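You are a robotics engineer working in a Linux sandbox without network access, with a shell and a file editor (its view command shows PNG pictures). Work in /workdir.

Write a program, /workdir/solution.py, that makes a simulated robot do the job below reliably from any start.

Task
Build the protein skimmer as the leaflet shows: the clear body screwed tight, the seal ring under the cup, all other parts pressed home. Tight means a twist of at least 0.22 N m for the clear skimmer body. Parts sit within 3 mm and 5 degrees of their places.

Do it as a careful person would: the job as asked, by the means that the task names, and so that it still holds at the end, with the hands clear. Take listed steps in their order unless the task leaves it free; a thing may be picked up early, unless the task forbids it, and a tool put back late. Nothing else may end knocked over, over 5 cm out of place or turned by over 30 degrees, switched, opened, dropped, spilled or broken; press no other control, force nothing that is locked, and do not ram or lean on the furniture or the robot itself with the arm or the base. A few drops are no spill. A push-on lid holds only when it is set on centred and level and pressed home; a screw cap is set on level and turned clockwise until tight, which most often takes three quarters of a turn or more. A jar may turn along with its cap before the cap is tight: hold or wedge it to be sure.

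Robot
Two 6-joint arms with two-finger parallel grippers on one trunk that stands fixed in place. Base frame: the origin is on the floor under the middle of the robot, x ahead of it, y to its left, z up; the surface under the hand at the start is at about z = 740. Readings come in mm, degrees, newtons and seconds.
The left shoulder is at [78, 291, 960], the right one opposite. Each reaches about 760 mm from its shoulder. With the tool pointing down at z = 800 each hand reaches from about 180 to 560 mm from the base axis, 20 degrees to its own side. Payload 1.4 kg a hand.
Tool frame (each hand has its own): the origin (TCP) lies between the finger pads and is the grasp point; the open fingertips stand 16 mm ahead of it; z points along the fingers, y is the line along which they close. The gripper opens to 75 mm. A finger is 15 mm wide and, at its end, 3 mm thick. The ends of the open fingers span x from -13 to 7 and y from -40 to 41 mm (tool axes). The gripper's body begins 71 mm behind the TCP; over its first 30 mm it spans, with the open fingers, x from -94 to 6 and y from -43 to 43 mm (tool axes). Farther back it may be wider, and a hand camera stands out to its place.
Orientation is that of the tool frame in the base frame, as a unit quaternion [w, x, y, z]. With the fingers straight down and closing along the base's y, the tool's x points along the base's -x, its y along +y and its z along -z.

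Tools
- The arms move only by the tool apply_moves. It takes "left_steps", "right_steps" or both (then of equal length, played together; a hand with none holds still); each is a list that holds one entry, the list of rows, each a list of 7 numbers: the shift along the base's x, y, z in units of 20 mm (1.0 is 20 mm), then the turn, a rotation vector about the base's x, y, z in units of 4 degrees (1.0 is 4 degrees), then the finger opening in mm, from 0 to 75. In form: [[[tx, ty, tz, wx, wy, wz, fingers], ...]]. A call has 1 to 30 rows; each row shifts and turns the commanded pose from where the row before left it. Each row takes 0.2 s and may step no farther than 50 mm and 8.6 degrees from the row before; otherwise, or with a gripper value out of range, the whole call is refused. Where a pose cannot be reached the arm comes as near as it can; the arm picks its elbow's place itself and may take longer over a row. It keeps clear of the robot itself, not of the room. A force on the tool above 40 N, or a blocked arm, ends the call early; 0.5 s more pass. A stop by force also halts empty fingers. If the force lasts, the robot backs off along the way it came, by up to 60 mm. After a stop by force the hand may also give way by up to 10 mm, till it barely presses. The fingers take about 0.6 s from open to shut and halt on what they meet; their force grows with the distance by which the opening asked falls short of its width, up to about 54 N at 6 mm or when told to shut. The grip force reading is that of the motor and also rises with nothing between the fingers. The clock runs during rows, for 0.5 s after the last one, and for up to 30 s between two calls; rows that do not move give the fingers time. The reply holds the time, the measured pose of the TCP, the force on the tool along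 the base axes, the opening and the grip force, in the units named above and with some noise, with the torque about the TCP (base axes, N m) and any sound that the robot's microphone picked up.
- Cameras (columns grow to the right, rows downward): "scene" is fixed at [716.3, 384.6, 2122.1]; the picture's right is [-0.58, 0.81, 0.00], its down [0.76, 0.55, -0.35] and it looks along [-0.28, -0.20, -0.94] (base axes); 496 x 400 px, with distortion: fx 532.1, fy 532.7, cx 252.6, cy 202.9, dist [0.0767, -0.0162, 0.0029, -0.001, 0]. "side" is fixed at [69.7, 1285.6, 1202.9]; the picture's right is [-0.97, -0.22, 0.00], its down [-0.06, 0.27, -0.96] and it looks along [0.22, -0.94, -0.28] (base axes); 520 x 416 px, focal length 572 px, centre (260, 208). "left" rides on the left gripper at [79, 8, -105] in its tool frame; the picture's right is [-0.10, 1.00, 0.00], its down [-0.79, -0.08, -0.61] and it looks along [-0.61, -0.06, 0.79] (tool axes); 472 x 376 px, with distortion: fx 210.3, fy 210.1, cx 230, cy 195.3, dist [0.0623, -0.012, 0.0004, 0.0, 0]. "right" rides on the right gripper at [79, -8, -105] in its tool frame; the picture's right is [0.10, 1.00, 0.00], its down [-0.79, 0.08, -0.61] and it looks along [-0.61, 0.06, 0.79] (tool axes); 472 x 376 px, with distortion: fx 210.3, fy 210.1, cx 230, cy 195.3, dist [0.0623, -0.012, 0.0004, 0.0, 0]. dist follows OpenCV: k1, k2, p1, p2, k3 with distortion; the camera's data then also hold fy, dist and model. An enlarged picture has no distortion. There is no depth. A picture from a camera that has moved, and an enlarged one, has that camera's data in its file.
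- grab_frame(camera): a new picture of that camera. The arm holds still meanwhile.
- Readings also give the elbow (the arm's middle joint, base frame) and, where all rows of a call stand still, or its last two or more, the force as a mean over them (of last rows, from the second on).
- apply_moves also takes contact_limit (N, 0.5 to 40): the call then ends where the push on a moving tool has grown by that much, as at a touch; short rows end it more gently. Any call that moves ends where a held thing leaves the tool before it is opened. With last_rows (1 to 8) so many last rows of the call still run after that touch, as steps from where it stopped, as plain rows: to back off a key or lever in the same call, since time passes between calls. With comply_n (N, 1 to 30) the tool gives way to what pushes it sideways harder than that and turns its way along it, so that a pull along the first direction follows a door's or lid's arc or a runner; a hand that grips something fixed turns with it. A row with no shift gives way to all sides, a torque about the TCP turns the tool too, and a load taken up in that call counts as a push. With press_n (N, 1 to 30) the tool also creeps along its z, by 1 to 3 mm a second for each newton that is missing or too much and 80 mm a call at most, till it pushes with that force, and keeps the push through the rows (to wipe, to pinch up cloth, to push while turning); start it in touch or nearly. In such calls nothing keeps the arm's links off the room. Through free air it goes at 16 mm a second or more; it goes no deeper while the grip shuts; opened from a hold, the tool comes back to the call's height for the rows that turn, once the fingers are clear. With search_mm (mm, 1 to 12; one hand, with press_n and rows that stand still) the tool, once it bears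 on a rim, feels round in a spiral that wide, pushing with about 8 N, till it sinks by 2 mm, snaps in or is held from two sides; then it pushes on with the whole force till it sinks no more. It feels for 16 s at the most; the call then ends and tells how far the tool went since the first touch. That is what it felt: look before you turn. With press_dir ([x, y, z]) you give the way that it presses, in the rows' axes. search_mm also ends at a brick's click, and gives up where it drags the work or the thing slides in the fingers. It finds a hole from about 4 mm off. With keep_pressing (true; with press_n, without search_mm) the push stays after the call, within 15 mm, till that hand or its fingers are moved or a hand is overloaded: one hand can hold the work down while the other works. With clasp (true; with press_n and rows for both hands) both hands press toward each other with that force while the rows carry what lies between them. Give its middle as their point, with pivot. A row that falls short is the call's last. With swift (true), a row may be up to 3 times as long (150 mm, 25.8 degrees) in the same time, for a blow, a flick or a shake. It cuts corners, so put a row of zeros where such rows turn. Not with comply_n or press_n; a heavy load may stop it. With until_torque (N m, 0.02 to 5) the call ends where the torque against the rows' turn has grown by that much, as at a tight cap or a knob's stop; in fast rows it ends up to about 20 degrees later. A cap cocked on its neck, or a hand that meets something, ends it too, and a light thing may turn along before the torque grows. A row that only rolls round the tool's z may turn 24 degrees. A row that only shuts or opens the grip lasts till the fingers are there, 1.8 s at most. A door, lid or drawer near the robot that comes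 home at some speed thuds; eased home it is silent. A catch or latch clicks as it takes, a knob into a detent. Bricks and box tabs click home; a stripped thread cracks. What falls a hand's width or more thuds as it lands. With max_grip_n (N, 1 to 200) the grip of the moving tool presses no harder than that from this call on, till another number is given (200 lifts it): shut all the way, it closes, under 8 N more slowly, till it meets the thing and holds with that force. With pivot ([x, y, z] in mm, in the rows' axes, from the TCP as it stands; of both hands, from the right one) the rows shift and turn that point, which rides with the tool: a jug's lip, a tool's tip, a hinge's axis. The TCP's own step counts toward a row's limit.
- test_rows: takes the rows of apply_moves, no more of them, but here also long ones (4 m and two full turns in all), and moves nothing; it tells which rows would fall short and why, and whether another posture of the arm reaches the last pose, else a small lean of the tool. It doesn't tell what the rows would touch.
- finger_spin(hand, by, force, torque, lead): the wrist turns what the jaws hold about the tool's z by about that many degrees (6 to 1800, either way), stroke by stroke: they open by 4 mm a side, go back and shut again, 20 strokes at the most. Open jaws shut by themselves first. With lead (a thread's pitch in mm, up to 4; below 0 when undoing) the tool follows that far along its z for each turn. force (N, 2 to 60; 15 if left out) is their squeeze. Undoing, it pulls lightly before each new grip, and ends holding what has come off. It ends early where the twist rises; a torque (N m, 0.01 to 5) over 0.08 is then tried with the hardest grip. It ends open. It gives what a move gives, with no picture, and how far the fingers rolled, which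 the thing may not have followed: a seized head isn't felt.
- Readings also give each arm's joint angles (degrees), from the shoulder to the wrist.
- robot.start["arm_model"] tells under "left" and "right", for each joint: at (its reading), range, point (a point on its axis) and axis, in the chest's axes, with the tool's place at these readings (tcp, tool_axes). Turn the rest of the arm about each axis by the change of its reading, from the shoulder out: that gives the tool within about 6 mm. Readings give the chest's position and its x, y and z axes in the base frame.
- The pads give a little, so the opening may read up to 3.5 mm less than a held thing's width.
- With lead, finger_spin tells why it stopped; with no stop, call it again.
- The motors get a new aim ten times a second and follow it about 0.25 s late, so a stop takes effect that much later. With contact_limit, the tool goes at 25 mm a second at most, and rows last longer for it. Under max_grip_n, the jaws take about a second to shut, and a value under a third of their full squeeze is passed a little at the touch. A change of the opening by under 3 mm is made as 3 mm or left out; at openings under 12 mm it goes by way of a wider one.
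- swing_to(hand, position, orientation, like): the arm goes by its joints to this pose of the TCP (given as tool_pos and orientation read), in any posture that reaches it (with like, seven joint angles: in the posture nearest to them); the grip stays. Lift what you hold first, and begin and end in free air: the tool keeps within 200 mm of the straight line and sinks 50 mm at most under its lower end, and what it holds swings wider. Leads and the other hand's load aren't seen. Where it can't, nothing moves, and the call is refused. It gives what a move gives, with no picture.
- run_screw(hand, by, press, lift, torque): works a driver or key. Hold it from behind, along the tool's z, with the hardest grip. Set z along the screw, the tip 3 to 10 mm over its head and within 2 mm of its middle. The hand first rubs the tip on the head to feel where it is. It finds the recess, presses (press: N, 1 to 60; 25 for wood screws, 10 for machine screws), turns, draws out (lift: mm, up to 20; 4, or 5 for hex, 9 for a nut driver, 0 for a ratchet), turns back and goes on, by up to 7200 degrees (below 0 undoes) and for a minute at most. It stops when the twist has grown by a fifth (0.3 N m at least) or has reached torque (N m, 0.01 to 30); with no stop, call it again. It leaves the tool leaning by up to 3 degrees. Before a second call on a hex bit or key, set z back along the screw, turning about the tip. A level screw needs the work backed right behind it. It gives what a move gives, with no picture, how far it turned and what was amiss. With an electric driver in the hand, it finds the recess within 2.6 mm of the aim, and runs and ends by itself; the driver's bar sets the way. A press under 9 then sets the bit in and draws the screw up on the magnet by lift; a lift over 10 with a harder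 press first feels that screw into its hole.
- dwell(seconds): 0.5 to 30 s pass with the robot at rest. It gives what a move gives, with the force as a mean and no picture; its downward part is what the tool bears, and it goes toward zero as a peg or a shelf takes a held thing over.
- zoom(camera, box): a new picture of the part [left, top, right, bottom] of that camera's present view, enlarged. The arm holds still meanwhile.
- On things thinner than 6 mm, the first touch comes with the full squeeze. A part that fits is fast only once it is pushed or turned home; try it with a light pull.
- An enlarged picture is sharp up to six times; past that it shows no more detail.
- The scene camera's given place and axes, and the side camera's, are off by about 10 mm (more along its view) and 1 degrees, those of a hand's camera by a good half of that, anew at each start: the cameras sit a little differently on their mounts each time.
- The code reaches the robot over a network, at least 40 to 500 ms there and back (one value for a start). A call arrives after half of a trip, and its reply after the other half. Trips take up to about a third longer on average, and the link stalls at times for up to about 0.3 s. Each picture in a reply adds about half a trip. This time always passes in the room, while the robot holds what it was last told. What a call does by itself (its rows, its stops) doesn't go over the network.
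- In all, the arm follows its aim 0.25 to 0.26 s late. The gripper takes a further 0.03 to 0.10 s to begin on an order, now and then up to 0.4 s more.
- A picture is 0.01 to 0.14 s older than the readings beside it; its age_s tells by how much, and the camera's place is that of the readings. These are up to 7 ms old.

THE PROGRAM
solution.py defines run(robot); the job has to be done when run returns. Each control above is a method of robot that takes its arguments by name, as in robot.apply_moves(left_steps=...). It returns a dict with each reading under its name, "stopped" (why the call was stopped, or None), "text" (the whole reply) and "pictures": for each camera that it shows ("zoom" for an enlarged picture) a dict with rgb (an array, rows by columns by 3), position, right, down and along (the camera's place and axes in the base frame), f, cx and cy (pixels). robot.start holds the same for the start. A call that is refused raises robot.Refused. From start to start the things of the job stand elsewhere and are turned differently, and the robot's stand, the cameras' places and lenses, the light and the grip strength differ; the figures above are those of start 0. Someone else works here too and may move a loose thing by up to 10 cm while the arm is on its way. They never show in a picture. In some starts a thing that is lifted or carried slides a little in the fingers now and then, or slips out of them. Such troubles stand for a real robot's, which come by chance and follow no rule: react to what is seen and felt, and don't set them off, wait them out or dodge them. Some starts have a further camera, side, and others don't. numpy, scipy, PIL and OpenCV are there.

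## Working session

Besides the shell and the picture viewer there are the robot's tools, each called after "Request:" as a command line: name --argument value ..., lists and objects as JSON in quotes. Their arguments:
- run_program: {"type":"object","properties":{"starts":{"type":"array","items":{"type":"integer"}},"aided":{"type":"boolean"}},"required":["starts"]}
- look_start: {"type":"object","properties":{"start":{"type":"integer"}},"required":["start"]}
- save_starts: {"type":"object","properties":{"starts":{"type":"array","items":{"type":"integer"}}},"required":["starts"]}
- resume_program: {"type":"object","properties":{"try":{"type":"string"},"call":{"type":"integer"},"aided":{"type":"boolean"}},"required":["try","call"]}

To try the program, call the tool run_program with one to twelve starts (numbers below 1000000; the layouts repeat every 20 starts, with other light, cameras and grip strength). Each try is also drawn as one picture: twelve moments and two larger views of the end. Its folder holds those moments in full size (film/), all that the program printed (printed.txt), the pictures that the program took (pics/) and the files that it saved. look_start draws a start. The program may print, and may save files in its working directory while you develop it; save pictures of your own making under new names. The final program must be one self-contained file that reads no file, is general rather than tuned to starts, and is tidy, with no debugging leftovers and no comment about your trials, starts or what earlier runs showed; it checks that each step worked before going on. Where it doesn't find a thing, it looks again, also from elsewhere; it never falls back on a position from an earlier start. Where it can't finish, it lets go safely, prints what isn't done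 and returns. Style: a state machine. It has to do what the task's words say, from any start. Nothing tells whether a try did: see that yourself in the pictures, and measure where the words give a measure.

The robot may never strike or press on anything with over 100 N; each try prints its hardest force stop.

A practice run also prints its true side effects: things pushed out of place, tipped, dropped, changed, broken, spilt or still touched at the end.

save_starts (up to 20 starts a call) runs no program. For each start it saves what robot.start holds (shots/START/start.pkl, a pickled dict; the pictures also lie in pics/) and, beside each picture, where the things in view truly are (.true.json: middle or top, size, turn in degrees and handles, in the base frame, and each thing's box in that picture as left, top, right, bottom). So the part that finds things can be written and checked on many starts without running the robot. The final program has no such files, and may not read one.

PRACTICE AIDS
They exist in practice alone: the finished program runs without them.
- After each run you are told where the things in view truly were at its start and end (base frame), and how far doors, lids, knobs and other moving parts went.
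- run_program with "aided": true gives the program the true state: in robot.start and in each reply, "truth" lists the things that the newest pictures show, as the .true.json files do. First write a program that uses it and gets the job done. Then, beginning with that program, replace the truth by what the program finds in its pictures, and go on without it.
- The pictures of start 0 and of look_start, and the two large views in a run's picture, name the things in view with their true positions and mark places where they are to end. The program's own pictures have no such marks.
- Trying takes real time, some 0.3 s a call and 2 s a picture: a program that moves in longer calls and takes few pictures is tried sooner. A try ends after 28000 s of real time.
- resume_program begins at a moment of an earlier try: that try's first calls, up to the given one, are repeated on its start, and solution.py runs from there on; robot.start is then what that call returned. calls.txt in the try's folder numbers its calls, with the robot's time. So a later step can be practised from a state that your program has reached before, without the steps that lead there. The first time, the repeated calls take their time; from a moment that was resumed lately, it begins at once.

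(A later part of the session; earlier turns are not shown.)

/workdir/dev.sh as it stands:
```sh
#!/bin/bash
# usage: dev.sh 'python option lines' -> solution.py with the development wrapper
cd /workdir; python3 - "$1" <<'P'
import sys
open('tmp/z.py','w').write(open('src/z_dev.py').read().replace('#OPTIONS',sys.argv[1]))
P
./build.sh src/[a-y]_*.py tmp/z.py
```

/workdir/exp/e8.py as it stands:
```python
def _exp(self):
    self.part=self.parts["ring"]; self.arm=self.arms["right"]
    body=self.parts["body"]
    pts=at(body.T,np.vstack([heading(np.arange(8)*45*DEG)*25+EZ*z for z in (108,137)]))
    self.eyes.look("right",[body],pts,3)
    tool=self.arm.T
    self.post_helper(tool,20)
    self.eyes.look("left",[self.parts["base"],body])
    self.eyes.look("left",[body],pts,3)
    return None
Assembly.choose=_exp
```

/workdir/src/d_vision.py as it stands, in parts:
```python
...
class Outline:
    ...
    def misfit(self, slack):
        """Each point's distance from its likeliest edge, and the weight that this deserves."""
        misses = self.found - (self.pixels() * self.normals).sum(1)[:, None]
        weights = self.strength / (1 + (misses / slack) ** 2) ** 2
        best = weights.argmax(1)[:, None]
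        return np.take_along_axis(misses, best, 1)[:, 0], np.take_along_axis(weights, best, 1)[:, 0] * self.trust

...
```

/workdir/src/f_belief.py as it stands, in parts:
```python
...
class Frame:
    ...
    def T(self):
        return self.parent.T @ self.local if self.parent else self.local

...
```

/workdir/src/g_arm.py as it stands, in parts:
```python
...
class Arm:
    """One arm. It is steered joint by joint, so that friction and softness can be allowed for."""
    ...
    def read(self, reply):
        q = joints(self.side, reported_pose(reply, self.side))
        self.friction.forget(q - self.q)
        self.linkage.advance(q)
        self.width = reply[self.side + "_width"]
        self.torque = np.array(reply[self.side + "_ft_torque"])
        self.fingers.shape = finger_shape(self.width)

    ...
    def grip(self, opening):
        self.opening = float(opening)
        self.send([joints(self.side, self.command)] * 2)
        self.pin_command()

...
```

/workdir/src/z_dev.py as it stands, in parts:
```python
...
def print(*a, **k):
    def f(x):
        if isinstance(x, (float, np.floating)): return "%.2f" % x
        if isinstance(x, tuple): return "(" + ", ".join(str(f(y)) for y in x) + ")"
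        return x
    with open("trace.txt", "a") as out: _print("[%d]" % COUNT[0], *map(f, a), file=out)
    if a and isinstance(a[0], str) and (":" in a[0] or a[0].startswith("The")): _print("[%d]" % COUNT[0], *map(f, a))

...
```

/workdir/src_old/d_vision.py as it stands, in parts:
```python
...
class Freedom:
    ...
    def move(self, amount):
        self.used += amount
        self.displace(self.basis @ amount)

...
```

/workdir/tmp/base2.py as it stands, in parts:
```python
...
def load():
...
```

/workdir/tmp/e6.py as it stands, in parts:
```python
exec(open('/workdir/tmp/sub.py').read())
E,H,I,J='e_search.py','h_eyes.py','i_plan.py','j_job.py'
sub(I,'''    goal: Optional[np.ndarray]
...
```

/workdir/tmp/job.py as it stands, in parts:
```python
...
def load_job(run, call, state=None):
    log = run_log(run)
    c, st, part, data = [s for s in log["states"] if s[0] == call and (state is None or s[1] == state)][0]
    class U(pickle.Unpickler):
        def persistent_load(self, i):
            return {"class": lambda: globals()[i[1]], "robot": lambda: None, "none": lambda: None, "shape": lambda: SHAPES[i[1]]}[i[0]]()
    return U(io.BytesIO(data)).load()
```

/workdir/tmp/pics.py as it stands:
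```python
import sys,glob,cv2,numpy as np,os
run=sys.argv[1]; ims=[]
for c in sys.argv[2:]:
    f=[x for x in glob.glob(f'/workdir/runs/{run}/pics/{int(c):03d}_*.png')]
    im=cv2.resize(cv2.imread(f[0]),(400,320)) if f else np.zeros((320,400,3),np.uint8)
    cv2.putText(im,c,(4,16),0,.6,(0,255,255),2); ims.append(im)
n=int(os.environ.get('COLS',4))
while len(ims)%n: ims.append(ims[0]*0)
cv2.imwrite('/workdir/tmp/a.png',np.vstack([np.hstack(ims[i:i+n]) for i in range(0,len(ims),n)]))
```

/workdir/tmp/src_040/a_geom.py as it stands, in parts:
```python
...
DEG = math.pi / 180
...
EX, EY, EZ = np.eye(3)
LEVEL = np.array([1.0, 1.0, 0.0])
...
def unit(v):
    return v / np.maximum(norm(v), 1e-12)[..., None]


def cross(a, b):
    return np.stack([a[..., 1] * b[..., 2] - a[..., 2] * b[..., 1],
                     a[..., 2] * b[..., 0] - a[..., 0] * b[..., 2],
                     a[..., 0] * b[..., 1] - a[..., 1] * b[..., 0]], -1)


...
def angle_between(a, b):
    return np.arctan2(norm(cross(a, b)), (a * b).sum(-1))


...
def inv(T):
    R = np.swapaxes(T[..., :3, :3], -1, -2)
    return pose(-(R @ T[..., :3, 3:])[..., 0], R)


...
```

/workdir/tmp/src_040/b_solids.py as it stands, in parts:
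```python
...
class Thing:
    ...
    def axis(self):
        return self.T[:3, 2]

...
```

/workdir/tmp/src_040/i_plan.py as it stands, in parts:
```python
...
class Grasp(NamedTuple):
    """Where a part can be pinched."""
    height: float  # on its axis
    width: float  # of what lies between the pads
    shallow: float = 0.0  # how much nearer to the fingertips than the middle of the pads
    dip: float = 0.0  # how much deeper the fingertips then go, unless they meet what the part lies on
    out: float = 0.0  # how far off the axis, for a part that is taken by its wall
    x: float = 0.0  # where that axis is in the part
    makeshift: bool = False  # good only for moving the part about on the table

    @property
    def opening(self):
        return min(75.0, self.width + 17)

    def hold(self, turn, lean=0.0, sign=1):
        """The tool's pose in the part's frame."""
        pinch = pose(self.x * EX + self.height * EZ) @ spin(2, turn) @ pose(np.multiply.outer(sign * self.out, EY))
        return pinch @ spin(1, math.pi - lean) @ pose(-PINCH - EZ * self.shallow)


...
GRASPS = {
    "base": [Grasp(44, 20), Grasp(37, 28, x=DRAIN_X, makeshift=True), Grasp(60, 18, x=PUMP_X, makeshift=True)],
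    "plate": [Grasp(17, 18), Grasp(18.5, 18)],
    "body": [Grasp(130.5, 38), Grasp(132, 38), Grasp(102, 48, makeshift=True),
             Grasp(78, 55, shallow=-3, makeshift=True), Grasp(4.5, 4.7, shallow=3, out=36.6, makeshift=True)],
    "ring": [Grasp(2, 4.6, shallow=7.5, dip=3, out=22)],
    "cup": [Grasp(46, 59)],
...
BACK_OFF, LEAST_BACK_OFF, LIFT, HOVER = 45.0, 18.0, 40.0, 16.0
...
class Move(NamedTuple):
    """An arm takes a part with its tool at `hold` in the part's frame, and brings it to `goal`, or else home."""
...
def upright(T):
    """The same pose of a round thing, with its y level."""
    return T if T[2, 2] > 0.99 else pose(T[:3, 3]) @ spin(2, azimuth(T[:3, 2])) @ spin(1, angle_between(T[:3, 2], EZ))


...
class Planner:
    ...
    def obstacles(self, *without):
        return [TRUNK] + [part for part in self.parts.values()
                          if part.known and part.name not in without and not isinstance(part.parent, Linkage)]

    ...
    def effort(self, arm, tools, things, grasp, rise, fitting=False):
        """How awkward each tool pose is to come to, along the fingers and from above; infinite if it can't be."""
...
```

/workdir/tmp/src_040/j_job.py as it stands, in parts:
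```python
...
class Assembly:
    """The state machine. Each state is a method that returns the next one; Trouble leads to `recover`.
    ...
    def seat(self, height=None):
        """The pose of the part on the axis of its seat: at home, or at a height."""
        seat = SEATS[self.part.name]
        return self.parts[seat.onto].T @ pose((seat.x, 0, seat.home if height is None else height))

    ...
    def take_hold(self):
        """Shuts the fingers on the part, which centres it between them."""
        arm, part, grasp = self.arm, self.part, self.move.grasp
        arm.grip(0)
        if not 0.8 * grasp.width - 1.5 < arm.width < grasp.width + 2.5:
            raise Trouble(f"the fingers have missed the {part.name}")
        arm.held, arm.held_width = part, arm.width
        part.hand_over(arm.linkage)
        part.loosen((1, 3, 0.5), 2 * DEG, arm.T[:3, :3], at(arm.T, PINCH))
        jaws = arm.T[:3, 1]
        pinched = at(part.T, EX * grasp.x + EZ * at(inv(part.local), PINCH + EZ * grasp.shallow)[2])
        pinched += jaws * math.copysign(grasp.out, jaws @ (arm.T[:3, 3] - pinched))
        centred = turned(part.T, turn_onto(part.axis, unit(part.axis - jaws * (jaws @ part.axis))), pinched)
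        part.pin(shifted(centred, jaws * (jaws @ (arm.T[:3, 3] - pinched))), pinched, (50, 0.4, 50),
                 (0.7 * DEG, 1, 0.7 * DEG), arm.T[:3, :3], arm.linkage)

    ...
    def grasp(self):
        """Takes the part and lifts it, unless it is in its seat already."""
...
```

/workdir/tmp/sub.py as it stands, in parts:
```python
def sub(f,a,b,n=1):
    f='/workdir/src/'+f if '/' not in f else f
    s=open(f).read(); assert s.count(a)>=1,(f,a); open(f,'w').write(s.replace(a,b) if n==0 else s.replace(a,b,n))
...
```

View /workdir/tmp/a.png

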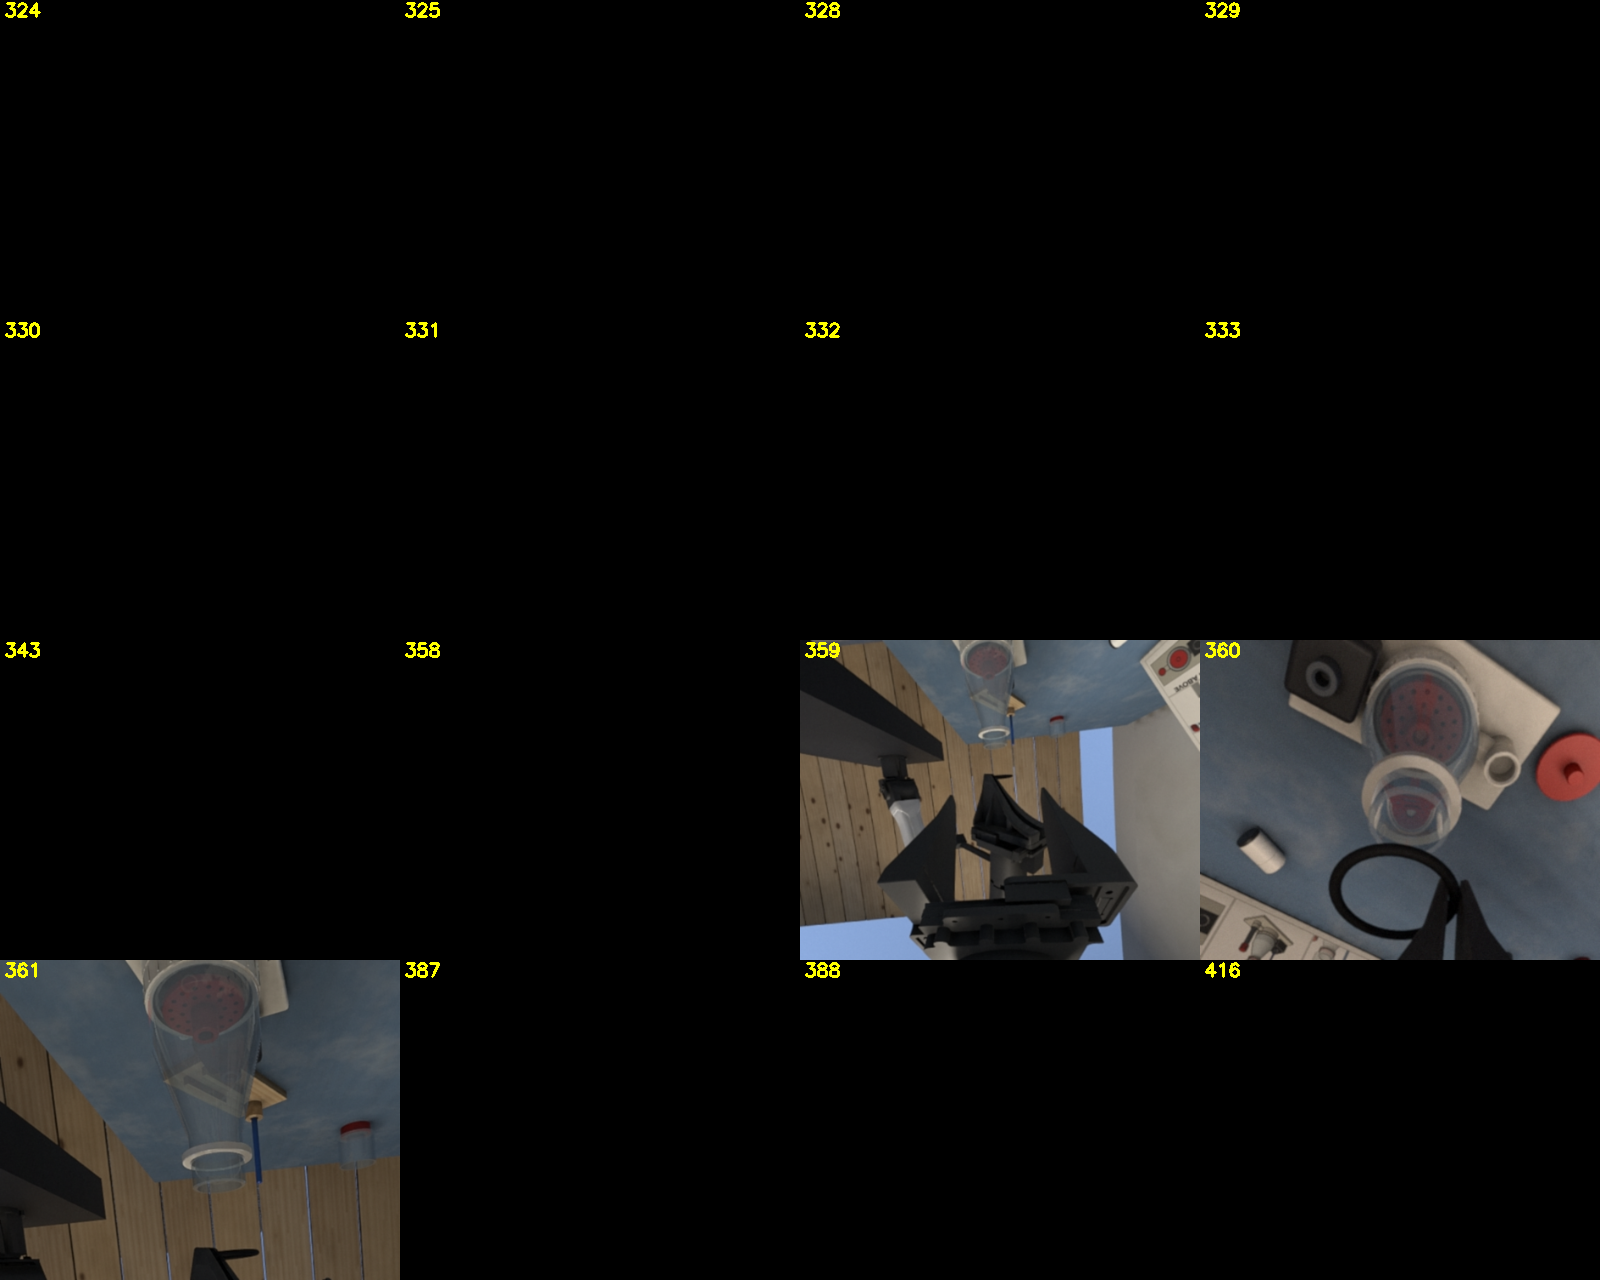

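```bash
cd /workdir && python3 tmp/pics.py 040_start68 365 366 369 371 374 375 380 385 401 402 403 404 426 427 432 433
```

```text
(no output)
```

View /workdir/tmp/a.png

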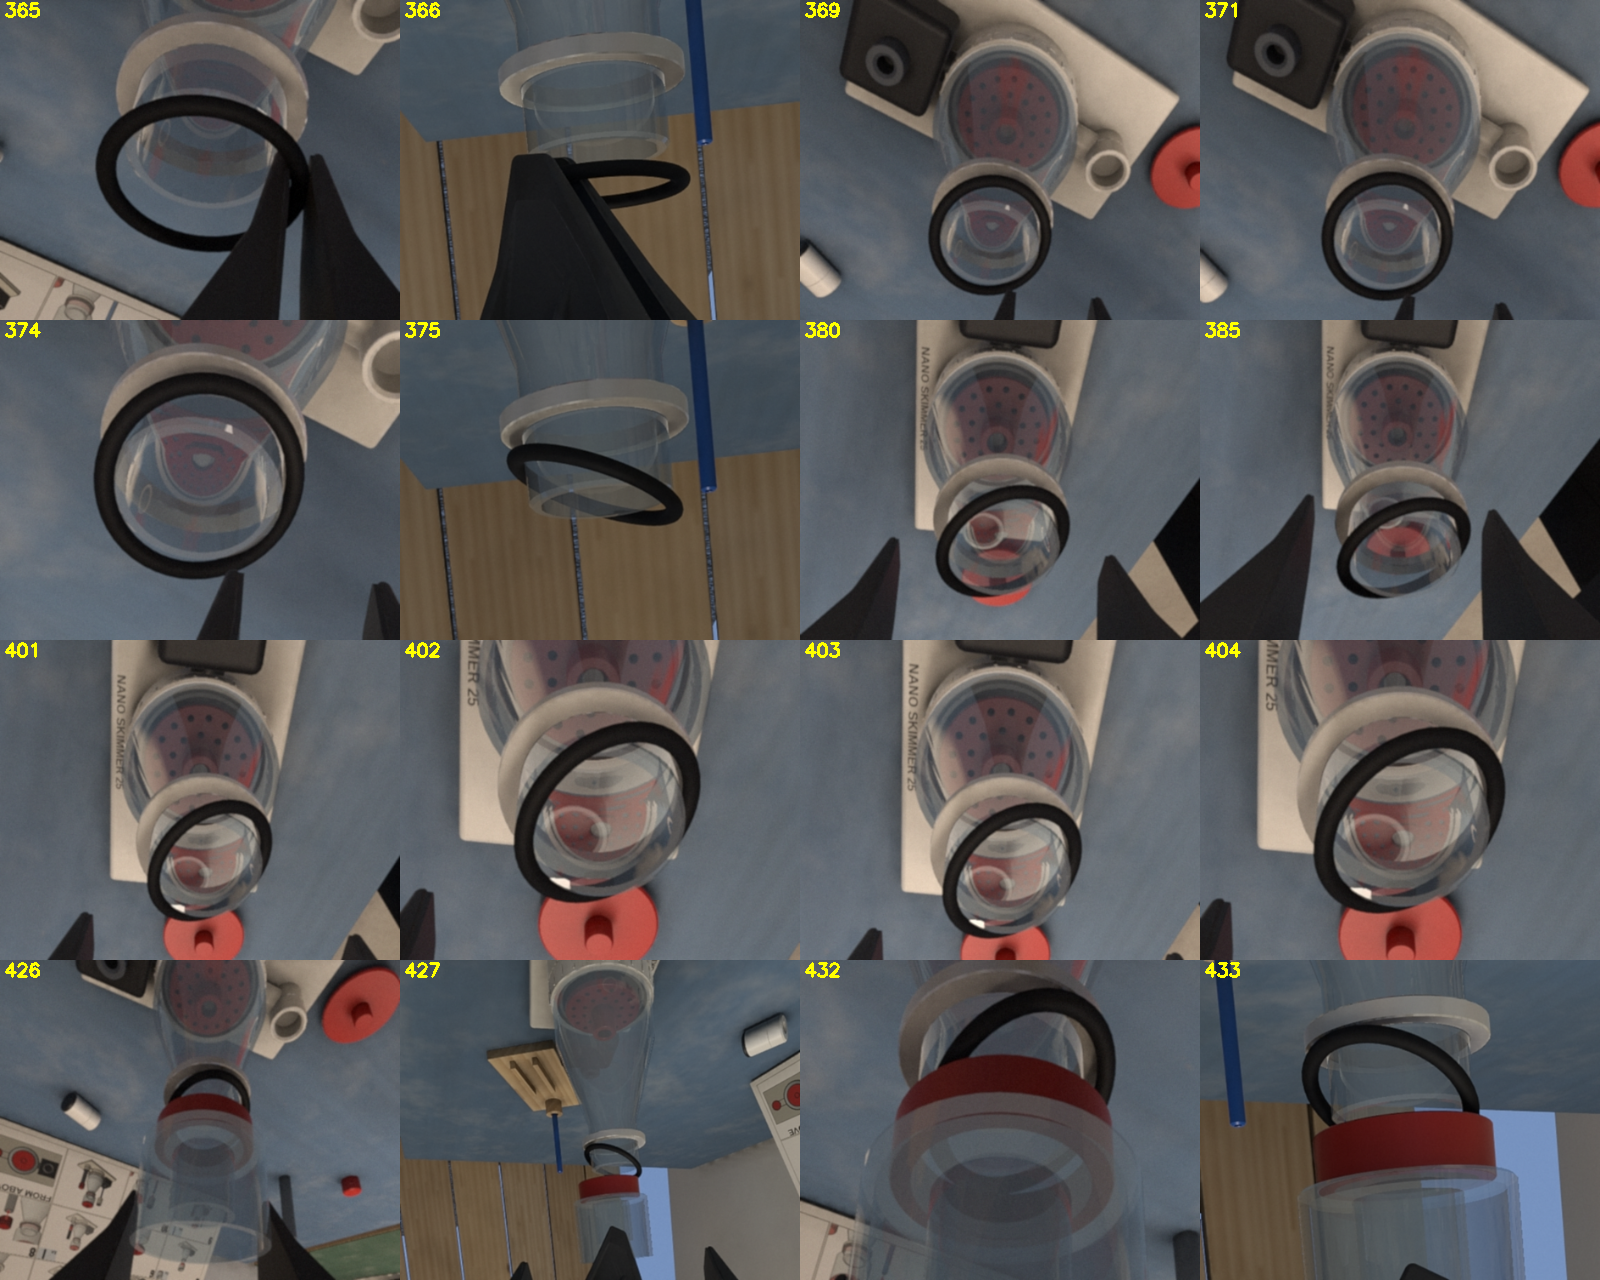

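```bash
cd /workdir && for f in runs/0[23]*/trace.txt; do n=$(grep -c "== tamp" $f); r=$(grep -c "== release ring" $f); [ $r -gt 0 ] && echo -n "$(dirname $f | cut -c6-):$n "; done; echo; for f in $(grep -l "== tamp" runs/03*/trace.txt); do r=$(dirname $f | cut -c6-); c=$(grep -m1 "== release ring" $f | sed 's/\[\([0-9]*\)\].*/\1/'); echo "$r rel $c tamp $(grep '== tamp' $f | sed 's/\[\([0-9]*\)\].*/\1/' | tr '\n' ' ')"; python3 tmp/tru.py $r ring $((c-1)) $((c+60)); echo; done 2>&1 | cut -c1-600; cat tmp/tru.py
```

```text
022_start14:0 027_start1:0 028_start1:2 029_start0:1 029_start12:0 029_start2:0 029_start3:0 029_start5:0 030_start10:2 030_start4:1 030_start7:0 030_start8:3 031_start9:0 032_start6:0 033_start1:0 033_start11:3 033_start12:2 033_start13:0 033_start14:0 033_start15:0 033_start16:0 033_start17:0 033_start18:0 033_start19:0 033_start3:0 033_start5:0 034_start11:1 036_start20:0 036_start21:0 036_start22:0 036_start24:0 036_start25:1 036_start26:0 036_start29:0 036_start30:1 036_start31:0 037_start23:1 037_start26:0 037_start27:0 037_start28:0 037_start32:0 037_start33:0 037_start34:0 037_start35:0 037_start36:0 037_start37:0 037_start38:0 037_start39:0 038_start36:0 038_start40:0 038_start41:0 038_start42:0 038_start43:0 038_start44:0 038_start45:0 038_start46:0 038_start47:1 038_start48:0 038_start49:0 038_start50:0 039_start40:0 039_start51:0 039_start52:0 039_start53:0 039_start54:0 039_start55:0 039_start56:0 039_start57:1 039_start58:0 039_start59:0 039_start60:0 039_start61:0 
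030_start10 rel 320 tamp 340 366 
319 zoom [353, -41, 920, 26, 0] | 320 apply [353, -41, 915, 26, 0] | 321 apply [353, -41, 904, 25, 15] | 341 apply [353, -40, 893, 30, 0] | 

030_start4 rel 250 tamp 266 
249 zoom [433, -98, 919, -56, 1] | 250 apply [432, -96, 913, -56, 1] | 251 apply [432, -96, 904, -56, 26] | 273 apply [433, -98, 893, -57, 0] | 

030_start8 rel 314 tamp 333 358 382 
313 zoom [374, -38, 917, -53, 1] | 315 apply [374, -37, 905, -53, 25] | 334 apply [374, -38, 904, -59, 25] | 340 apply [374, -38, 904, -61, 24] | 342 apply [369, -33, 906, -62, 27] | 343 apply [374, -38, 904, -62, 24] | 

033_start11 rel 329 tamp 346 374 394 
328 zoom [328, 44, 915, -29, 1] | 330 apply [328, 44, 904, -35, 16] | 

033_start12 rel 356 tamp 375 398 
355 zoom [437, 109, 917, -105, 1] | 357 apply [437, 109, 904, -105, 14] | 399 apply [436, 108, 893, -108, 0] | 

034_start11 rel 356 tamp 346 
355 apply [327, 44, 893, -38, 0] | 

036_start25 rel 390 tamp 410 
389 zoom [286, 122, 914, 90, 0] | 391 apply [287, 122, 903, 91, 14] | 411 apply [287, 123, 893, 93, 0] | 

036_start30 rel 347 tamp 364 
346 zoom [357, -30, 916, 40, 0] | 348 apply [357, -29, 904, 41, 11] | 365 apply [357, -29, 893, 41, 0] | 

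037_start23 rel 278 tamp 299 
277 zoom [317, 117, 918, -31, 0] | 279 apply [317, 117, 905, -25, 17] | 305 apply [317, 117, 904, -25, 15] | 308 apply [316, 118, 893, -25, 0] | 

038_start47 rel 311 tamp 330 
310 zoom [328, -160, 915, -50, 0] | 312 apply [329, -160, 904, -50, 12] | 331 apply [329, -160, 893, -50, 0] | 

039_start57 rel 347 tamp 366 
346 zoom [372, 62, 917, -31, 1] | 348 apply [372, 62, 904, -37, 19] | 374 apply [371, 62, 895, -35, 4] | 375 apply [371, 62, 893, -34, 0] | 

import pickle,sys
# tru.py run name-substring : changes of a thing's true pose
log=pickle.load(open(f'/workdir/runs/{sys.argv[1]}/log.pkl','rb')); last=None
lo,hi=(int(sys.argv[3]),int(sys.argv[4])) if len(sys.argv)>3 else (0,1e9)
for n,name,kw,r in log['calls']:
    for t in r.get('truth') or []:
        if sys.argv[2] in t['name'] and lo<=n<=hi:
            cur=(*t['centre'],t['yaw'],t['tilt'])
            if last is None or max(abs(a-b) for a,b in zip(cur,last))>1.5: print(n,name[:5],[int(c) for c in cur],end=' | '); last=cur
print()
```

```bash
cd /workdir && grep -l "def slip_on" runs/*/solution.py | head -5; f=$(grep -l "def slip_on" runs/*/solution.py | tail -1); [ -n "$f" ] && grep -A22 "def slip_on" $f; ls exp; grep -il "ring" exp/*.py; ls runs | head -60 | tr '\n' ' '; ls *.md notes* 2>/dev/null
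```

```text
runs/011_start14/solution.py
runs/011_start6/solution.py
runs/012_start0/solution.py
runs/012_start14/solution.py
runs/012_start6/solution.py
    def slip_on(self):
        """Lowers the ring till the inner fingertip is on the neck's rim; from there it falls into place."""
        self.arm.glide(self.tool_for(self.seat(SEATS["ring"].mouth + self.overhang() - 1.5)), step=1.0)
        return self.release

    def tamp(self):
        """The fingers centre the ring by closing on the collar below it, and then push it down from the rim."""
        arm, tool = self.arm, self.part.T @ self.move.hold
        self.part = self.parts["ring"]
        self.tally["tamps"] += 1
        arm.grip(COLLAR.width - 2)
        arm.grip(60)
        over = shifted(tool, 36 * EZ)
        arm.glide(over, step=4.0)
        arm.settle(over, at(over, PINCH), -EZ, (1, 2))
        for opening, rise in ((36, 24), (41, 12)):
            arm.grip(opening)
            arm.glide(shifted(tool, rise * EZ), step=1.5)
        return self.release

    def set_on(self):
        """Lowers the body on to its thread."""
        self.arm.glide(self.tool_for(self.seat(SEATS["body"].home + 4)), step=1.5)
common.py
dev.py
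e1.py
e2.py
e3.py
e4.py
e5.py
e6.py
e7.py
e8.py
exp/dev.py
exp/e2.py
exp/e8.py
002_start4 003_start4 004_start4 005_start4 006_start4 007_start4 008_start4 009_start0 009_start1 009_start10 009_start11 009_start2 009_start3 009_start4 009_start5 009_start6 009_start7 009_start8 009_start9 010_start12 010_start13 010_start14 010_start15 010_start16 010_start17 010_start18 010_start19 011_start14 011_start6 012_start0 012_start14 012_start6 013_start0 013_start14 013_start6 014_start0 014_start14 014_start6 015_start14 016_start14 017_start14 018_start0 018_start14 018_start6 019_start14 020_start14 021_start14 022_start14 023_start14 024_start0 025_start14 026_start14 027_start1 027_start12 027_start19 028_start1 029_start0 029_start12 029_start19 029_start2 NOTES.md
```

```bash
cd /workdir && export OMP_NUM_THREADS=1 && cat tmp/job.py | head -30; cat > tmp/rs.py <<'E'
exec(open('/workdir/tmp/job.py').read())
for d in sorted(glob.glob('/workdir/runs/03[6-9]_*')):
    run=os.path.basename(d); log=pickle.load(open(d+'/log.pkl','rb'))
    st=[s for s in log['states'] if s[1]=='release' and s[2]=='ring']
    if not st: continue
    c=st[0][0]
    try: job=load_job(run,c,'release')
    except Exception as e: print(run,'load',e); continue
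    def tr(c,name):
        out=None
        for n,_,_,r in log['calls']:
            if n>c: break
            for t in r.get('truth') or []:
                if name in t['name']: out=t
        return out
    r0,r1,r2,b=tr(c,'seal ring'),tr(c+1,'seal ring'),tr(c+4,'seal ring'),tr(c,'body')
    arm=job.arm; ring=job.part
    g=unit((arm.T[:3,3]-ring.origin)*LEVEL); h=cross(EZ,g)
    e=ring.origin-job.seat(140)[:3,3]
    d2=np.array(r2['centre'])-b['centre']
    print(run,arm.side[0],'est toGrip %.1f lat %.1f z %.1f tilt %.1f/%.1f'%(e@g,e@h,job.misfit()[1]-18,ring.axis@g/DEG,ring.axis@h/DEG),'lean %.0f'%(angle_between(arm.T[:3,2],-EZ)/DEG),'true z',r0['centre'][2]-911,'tilt',r0['tilt'],'->',r2['tilt'], ('off %.1f %.1f'%(d2@g,d2@h)) if r2['tilt']>5 else '')
E
python3 tmp/rs.py
```

```text
exec(open('/workdir/exp/dev.py').read())
import io
np.set_printoptions(precision=2, suppress=True, linewidth=200, legacy="1.25")
def load_job(run, call, state=None):
    log = run_log(run)
    c, st, part, data = [s for s in log["states"] if s[0] == call and (state is None or s[1] == state)][0]
    class U(pickle.Unpickler):
        def persistent_load(self, i):
            return {"class": lambda: globals()[i[1]], "robot": lambda: None, "none": lambda: None, "shape": lambda: SHAPES[i[1]]}[i[0]]()
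    return U(io.BytesIO(data)).load()
036_start20 r est toGrip -0.2 lat -0.3 z 3.9 tilt -0.0/0.3 lean 1 true z 4.0 tilt 0 -> 0 
036_start21 r est toGrip -0.0 lat 0.0 z 7.9 tilt -0.4/0.1 lean 10 true z 8.0 tilt 0 -> 0 
036_start22 r est toGrip -0.2 lat 0.0 z 2.2 tilt 0.0/0.1 lean 0 true z 2.0 tilt 0 -> 0 
036_start24 r est toGrip 0.0 lat -0.6 z 5.1 tilt -0.0/0.2 lean 10 true z 5.0 tilt 0 -> 0 
036_start25 r est toGrip 0.2 lat -0.9 z 3.5 tilt 0.3/-0.2 lean 10 true z 3.0 tilt 0 -> 14 off 1.0 0.1
036_start26 r est toGrip 0.0 lat 0.1 z 6.4 tilt 0.0/0.1 lean 19 true z 6.0 tilt 0 -> 0 
036_start29 r est toGrip 0.4 lat -0.3 z 3.6 tilt -0.3/0.1 lean 0 true z 4.0 tilt 0 -> 0 
036_start30 r est toGrip 0.5 lat -0.2 z 4.5 tilt 0.1/0.1 lean 1 true z 5.0 tilt 0 -> 11 off 0.0 0.0
036_start31 r est toGrip 0.0 lat 0.5 z 3.2 tilt -0.1/0.2 lean 10 true z 3.0 tilt 1 -> 0 
037_start23 r est toGrip 0.0 lat 0.1 z 6.8 tilt -0.1/-0.1 lean 19 true z 7.0 tilt 0 -> 17 off -0.2 1.0
037_start26 r est toGrip 0.3 lat 0.0 z 9.3 tilt -0.1/0.2 lean 19 true z 9.0 tilt 0 -> 0 
037_start27 r est toGrip -0.1 lat -0.2 z 3.1 tilt 0.0/0.1 lean 1 true z 3.0 tilt 1 -> 0 
037_start28 r est toGrip 0.4 lat -0.1 z 4.8 tilt -0.2/-0.0 lean 10 true z 5.0 tilt 1 -> 0 
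037_start32 l est toGrip 0.1 lat 0.3 z 7.4 tilt -0.1/-0.2 lean 10 true z 7.0 tilt 1 -> 0 
037_start33 r est toGrip -0.1 lat -0.4 z 7.1 tilt 0.2/0.3 lean 10 true z 7.0 tilt 1 -> 0 
037_start34 r est toGrip 0.1 lat -0.6 z 4.7 tilt 0.4/0.1 lean 1 true z 5.0 tilt 1 -> 0 
037_start35 r est toGrip -0.2 lat -0.2 z 7.3 tilt -0.3/-0.2 lean 20 true z 7.0 tilt 0 -> 0 
037_start36 r est toGrip -0.1 lat 0.0 z 5.6 tilt -0.2/0.5 lean 9 true z 5.0 tilt 0 -> 0 
037_start37 r est toGrip -0.3 lat 0.3 z 6.6 tilt -0.0/0.0 lean 19 true z 7.0 tilt 0 -> 0 
037_start38 r est toGrip -0.1 lat -0.0 z 9.0 tilt -0.2/0.0 lean 29 true z 9.0 tilt 0 -> 0 
037_start39 r est toGrip 0.3 lat -0.3 z 9.7 tilt -0.2/-0.3 lean 39 true z 10.0 tilt 0 -> 0 
038_start36 r est toGrip 0.5 lat 0.1 z 4.6 tilt 0.0/0.5 lean 10 true z 4.0 tilt 1 -> 0 
038_start40 r est toGrip -0.1 lat -0.4 z 3.5 tilt -0.1/-0.0 lean 1 true z 4.0 tilt 0 -> 0 
038_start41 r est toGrip -0.3 lat 0.3 z 7.2 tilt -0.5/0.4 lean 10 true z 7.0 tilt 1 -> 0 
038_start42 r est toGrip -0.0 lat -0.6 z 6.6 tilt 0.2/0.1 lean 1 true z 7.0 tilt 0 -> 0 
038_start43 r est toGrip -0.1 lat -0.5 z 3.7 tilt -0.0/0.1 lean 19 true z 3.0 tilt 1 -> 0 
038_start44 r est toGrip 0.6 lat -0.2 z 5.3 tilt -0.1/0.4 lean 10 true z 5.0 tilt 1 -> 0 
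038_start45 l est toGrip -0.2 lat 0.4 z 2.5 tilt -0.2/-0.0 lean 0 true z 3.0 tilt 0 -> 0 
038_start46 r est toGrip 0.1 lat 0.1 z 4.2 tilt 0.3/0.1 lean 18 true z 4.0 tilt 0 -> 0 
038_start47 r est toGrip -0.0 lat 0.6 z 3.6 tilt 0.0/0.0 lean 1 true z 4.0 tilt 0 -> 12 off 0.0 0.0
038_start48 r est toGrip 0.4 lat -0.2 z 8.0 tilt -0.1/0.4 lean 10 true z 8.0 tilt 1 -> 0 
038_start49 r est toGrip -0.5 lat -0.2 z 7.5 tilt 0.4/-0.0 lean 1 true z 7.0 tilt 1 -> 0 
038_start50 r est toGrip -0.1 lat 0.5 z 5.2 tilt -0.3/0.2 lean 0 true z 5.0 tilt 0 -> 0 
039_start40 r est toGrip -0.5 lat 0.1 z 7.2 tilt 0.2/-0.1 lean 1 true z 7.0 tilt 0 -> 0 
039_start51 r est toGrip -0.4 lat -0.4 z 3.1 tilt -0.1/0.5 lean 11 true z 3.0 tilt 1 -> 0 
039_start52 l est toGrip 0.4 lat 0.3 z 4.0 tilt 0.1/-0.3 lean 9 true z 4.0 tilt 0 -> 0 
039_start53 r est toGrip 0.1 lat 0.0 z 5.2 tilt 0.3/0.1 lean 1 true z 5.0 tilt 0 -> 0 
039_start54 r est toGrip -0.3 lat 0.0 z 4.7 tilt 0.4/-0.1 lean 1 true z 5.0 tilt 1 -> 0 
039_start55 r est toGrip 0.1 lat -0.1 z 12.7 tilt 0.0/-0.1 lean 19 true z 13.0 tilt 0 -> 0 
039_start56 r est toGrip -0.1 lat 0.2 z 5.4 tilt 0.1/0.9 lean 10 true z 5.0 tilt 1 -> 0 
039_start57 r est toGrip -1.0 lat 0.0 z 6.3 tilt 0.0/0.6 lean 20 true z 6.0 tilt 1 -> 19 off -1.3 0.5
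039_start58 r est toGrip -0.2 lat -0.5 z 8.1 tilt 0.2/0.2 lean 29 true z 8.0 tilt 0 -> 0 
039_start59 r est toGrip -0.2 lat -0.5 z 9.9 tilt 0.0/-0.3 lean 39 true z 10.0 tilt 0 -> 0 
039_start60 r est toGrip 0.5 lat -0.2 z 3.9 tilt 0.2/0.2 lean 0 true z 4.0 tilt 1 -> 0 
039_start61 r est toGrip 0.0 lat 0.3 z 2.8 tilt -0.3/-0.0 lean 10 true z 3.0 tilt 0 -> 0 
```

```bash
cd /workdir; grep -n -i "ring" exp/e8.py exp/e2.py | cut -c1-200 | head; python3 tmp/pics.py 040_start68 365 366 374 375; python3 - <<'E'
import cv2,numpy as np
ims=[cv2.resize(cv2.imread(f'/workdir/runs/040_start68/pics/{c}_zoom.png'),None,fx=1.6,fy=1.6,interpolation=cv2.INTER_CUBIC) for c in (365,366,374,375)]
ims=[(255*(i/255.)**0.6).astype(np.uint8)[::-1,::-1] for i in ims]
cv2.imwrite('/workdir/tmp/a.png',np.vstack([np.hstack(ims[:2]),np.hstack(ims[2:])]))
E
```

```text
exp/e8.py:2:    self.part=self.parts["ring"]; self.arm=self.arms["right"]
exp/e2.py:31:    for h,names in (('left',['grey drain pipe','red level knob','red bubble plate','clear skimmer body']),('right',['white air muffler','collection cup','blue air tube','black seal ring',
exp/e2.py:45:                    zmin=885 if name in('grey drain pipe','blue air tube','black seal ring','collection cup','red cup lid') else 855
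```

View /workdir/tmp/a.png

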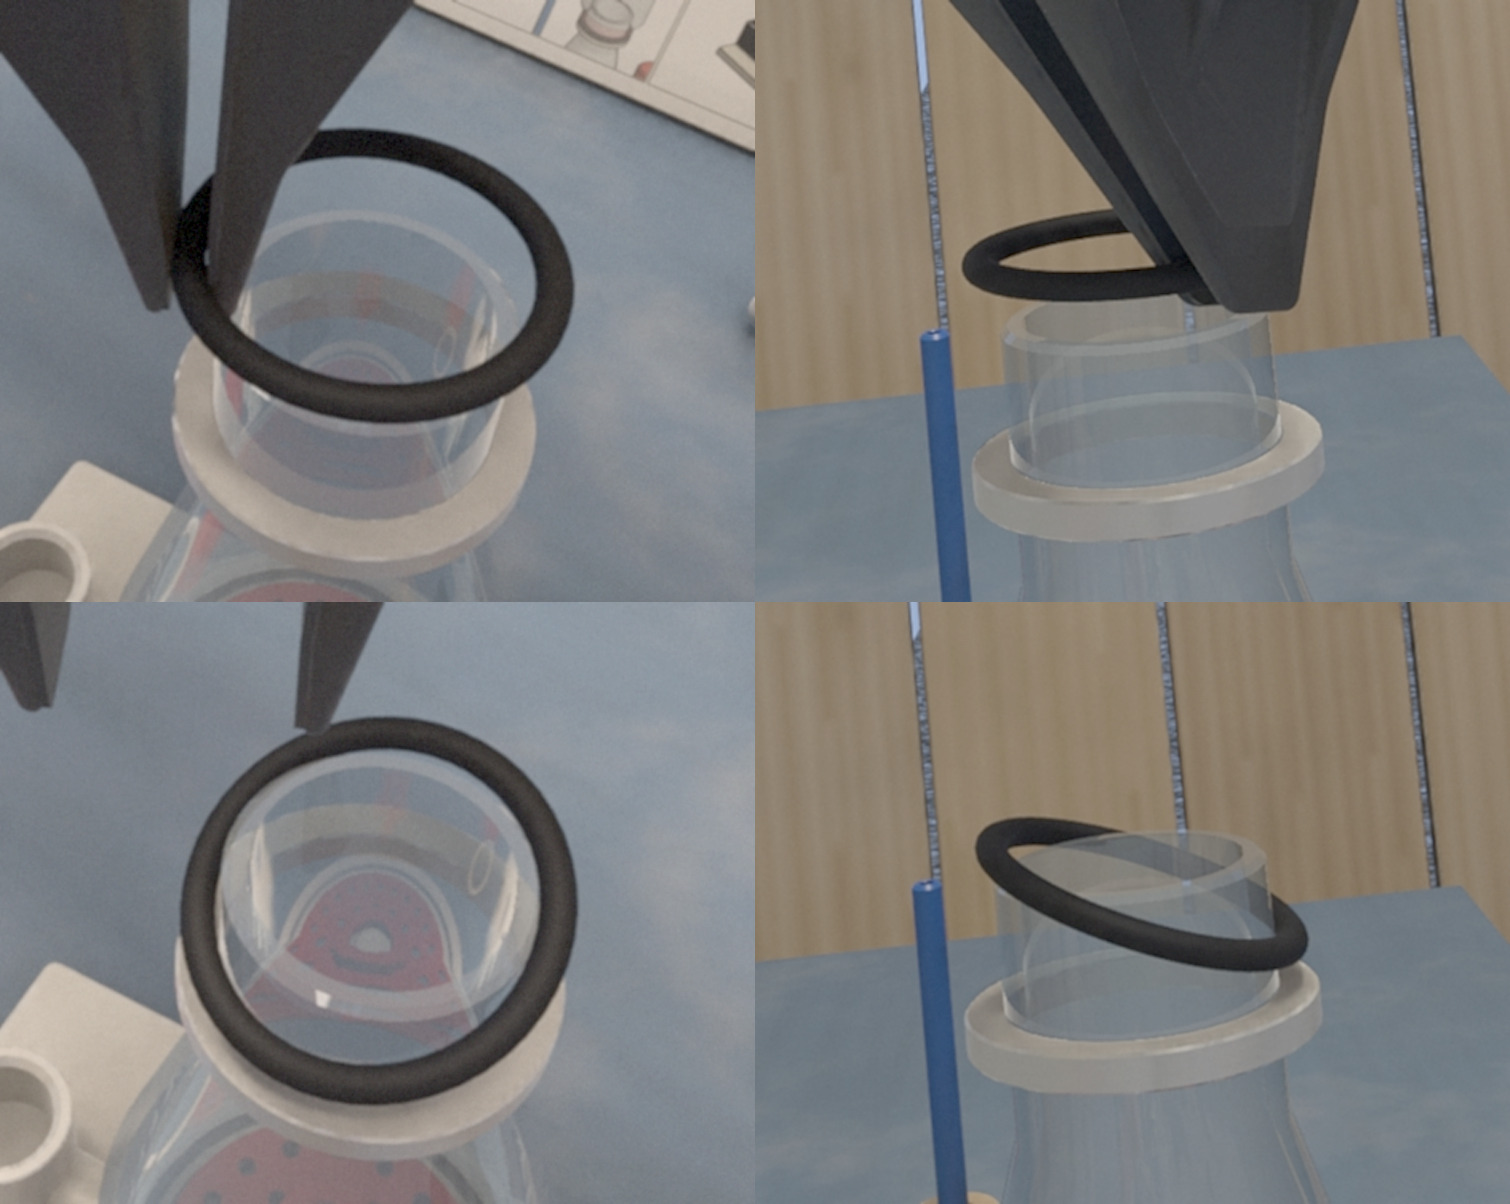

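```bash
cd /workdir && export OMP_NUM_THREADS=1 && cat > /tmp/e.py <<'E'
exec(open('/workdir/tmp/sub.py').read())
sub('i_plan.py','''    makeshift: bool = False  # good only for moving the part about on the table
''','''    makeshift: bool = False  # good only for moving the part about on the table
    shut: float = 0.0  # the opening that is asked for, where a full squeeze would squash the part
''')
sub('i_plan.py','''"ring": [Grasp(2, 4.6, shallow=7.5, dip=3, out=22)],''','''"ring": [Grasp(2, 4.6, shallow=7.5, dip=3, out=22), Grasp(2, 48.2, shallow=6, dip=3, shut=45.5)],''')
sub('j_job.py','''        arm.grip(0)
        if not 0.8''','''        arm.grip(grasp.shut)
        if not 0.8''')
E
python3 /tmp/e.py; ./tr.sh 039_start57 345 357 | cut -c1-170; cat > tmp/x1.py <<'E'
RESUME=("039_start57",356,"choose")
STOP_AT=lambda job,state,part: part=="cup"
def _choose(self):
    if self.todo[0]!="ring": raise _Stop
    self.tally["tries"]+=3
    self.part=self.parts["ring"]; st=self.planner.stances
    things=self.planner.obstacles("ring")
    T=self.part.T; g=GRASPS["ring"][1]
    best=None
    for arm in self.arms.values():
        kinds=np.array(list(itertools.product((0,180),range(-50,51,10))))*DEG
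        tools=upright(T)@g.hold(kinds[:,0],kinds[:,1])
        c=self.planner.effort(arm,tools,things,g,LIFT)+(kinds[:,1]/(22*DEG))**2+(np.arccos(-tools[:,2,2])/(30*DEG))**2
        if best is None or c.min()<best[0]: best=(c.min(),Move(arm.side,g,inv(T)@tools[c.argmin()],None))
    print("cost",best[0]); self.move=best[1]
    self.arm,self.helper=self.arms[self.move.side],None
    return self.reach
_choose.__name__="choose"
Assembly.choose=_choose
Arm.overhang=property(lambda self: 0.0)
E
./dev.sh "$(cat tmp/x1.py)"; grep -n "== choose ring" runs/039_start57/trace.txt; sed -n '340,360p' runs/039_start57/calls.txt | tr '\n' ';'; grep -n "^\[35[0-9]\].*apply" runs/039_start57/trace.txt | cut -c1-60 | head -3
```

```text
[345] r 8 [358.2 64.8 927.1] F [1.7 0.8 -0.2] M [-0.02 0.03 0.03] w 4.50 59.10  m [0.76 24.53 0.22]
[346] o right base 0.95/0/59/0.2; body 0.80/0/185/0.5; ring 0.93/0/564/0.1
[347] o left body 0.92/0/244/0.4; ring 0.79/0/343/0.2
[347] truth [372, 62, 917] 1 -31 [915, 920] base [371, 63, 773] 75 0
[347] == release ring right [1.02 24.33 0.36]
[348] r 2 [358.1 64.9 927.1] F [-0.2 0.2 -0.8] M [0 -0.01 0.03] w 21.30 0  m [1.02 24.33 0.36]
[349] r 8 [348.7 49.7 967.8] F [-0.7 -1.5 -1.3] M [0.03 -0.01 -0.01] w 21.30 0.10  m [1.02 24.33 0.36]
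[350] o right body 0.72/1/140/1.2
[352] o right base 0.93/0/156/0.5; body 0.78/0/134/0.0; ring 0.93/1/205/0.7
[353] o left base 0.76/0/67/0.2; body 0.91/1/149/0.8; ring 0.85/0/139/0.3
[354] o right base 0.92/0/71/0.3; body 0.74/0/179/0.2; ring 0.92/0/380/0.2
[355] o left body 0.91/0/244/0.1; ring 0.90/1/287/0.8
[355] truth [372, 62, 904] 19 -37 [891, 916] base [371, 63, 773] 75 0
[355] == choose ring right [0.21 10.58 19.04]
[355] == reach body left [0.08 0.03 0.21]
[356] r 23 [148.9 -522.5 1022.2] F [0.8 -3.5 2.3] M [0.01 0.04 -0.01] w 21.30 0.10 
[357] l 11 [372.4 53.9 946.5] F [-4.8 4.4 -2.1] M [-0.09 -0.03 -0.01] w 65.80 0  m [0.08 0.03 0.21]
536:[355] == choose ring right wall 656 cpu 52 [ 0.21 10.58 19.04]
593:[384] == choose ring left wall 688 cpu 53 [0.31 0.02 0.15]
340 489.2 s apply_moves;341 489.3 s zoom;342 489.6 s zoom;343 491.9 s apply_moves;344 494.1 s apply_moves;345 496.3 s apply_moves;346 496.4 s zoom;347 496.8 s zoom;348 498.1 s apply_moves;349 500.4 s apply_moves;350 500.4 s zoom;351 500.6 s zoom;352 501.1 s zoom;353 501.3 s zoom;354 501.6 s zoom;355 501.9 s zoom;356 507.2 s apply_moves;357 510.1 s apply_moves;358 510.1 s zoom;359 512.5 s apply_moves;360 514.7 s apply_moves;538:[356]    ~ apply r 23 t507 [ 148.9 -522.5 1022.2] F [ 0.
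539:[357]    ~ apply l 11 t510 [372.4  53.9 946.5] F [-4.8  
542:[359]    ~ apply l 8 t512 [371.7  56.2 925.7] F [ 2.2 -1
```

```bash
cd /workdir && sed -i 's/356,"choose"/355,"choose"/' tmp/x1.py && ./dev.sh "$(cat tmp/x1.py)"
```

```text
(no output)
```

Request:
resume_program --try "039_start57" --call 355 --aided true

```text
start 57: the program ran to its end; ended at 583 s after 69 calls; force stops 0; side effects: none; picture: runs/041_start57/film.png
truly, at the start (base frame, mm): skimmer base middle [418.0, 65.0, 773.0], turned 103.0 degrees; black seal ring middle [576.0, -203.0, 761.0], turned -119.0 degrees; red bubble plate middle [467.0, 236.0, 750.0], turned 84.0 degrees; clear skimmer body middle [301.0, 326.0, 773.0], turned -163.0 degrees; collection cup middle [383.0, -429.0, 771.0], turned -46.0 degrees; red cup lid middle [280.0, -150.0, 753.0], turned 148.0 degrees; grey drain pipe middle [467.0, 390.0, 797.0], turned -65.0 degrees; red level knob middle [259.0, 91.0, 754.0], turned 97.0 degrees; blue air tube middle [537.0, -275.0, 800.0], turned -119.0 degrees; white air muffler middle [374.0, -338.0, 753.0], turned -29.0 degrees; skimmer parts holder middle [562.0, -229.0, 754.0], turned -119.0 degrees
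truly, at the end (base frame, mm): skimmer base middle [371.0, 63.0, 773.0], turned 75.0 degrees; black seal ring middle [370.0, 62.0, 893.0], turned -41.0 degrees; red bubble plate middle [371.0, 63.0, 798.0], turned 64.0 degrees; clear skimmer body middle [371.0, 63.0, 842.0], turned 139.0 degrees; collection cup middle [383.0, -429.0, 771.0], turned -46.0 degrees; red cup lid middle [280.0, -150.0, 753.0], turned 148.0 degrees; grey drain pipe middle [467.0, 390.0, 797.0], turned -65.0 degrees; red level knob middle [259.0, 91.0, 754.0], turned 97.0 degrees; blue air tube middle [534.0, -276.0, 800.0], turned -116.0 degrees; white air muffler middle [374.0, -338.0, 753.0], turned -29.0 degrees
[366] grasp: the left arm was stopped: stopped in row 6 (left hand): the held thing left the tool; the commanded pose is now the measured one
[381] reach: the ring is not where it was
[395] reach: the ring is not where it was
[409] reach: the ring is not where it was
[422] reach: the ring is not where it was
[424] Not fitted: ring, cup, lid, pipe, knob, tube, muffler
wall 477 cpu 4 calls 424
```

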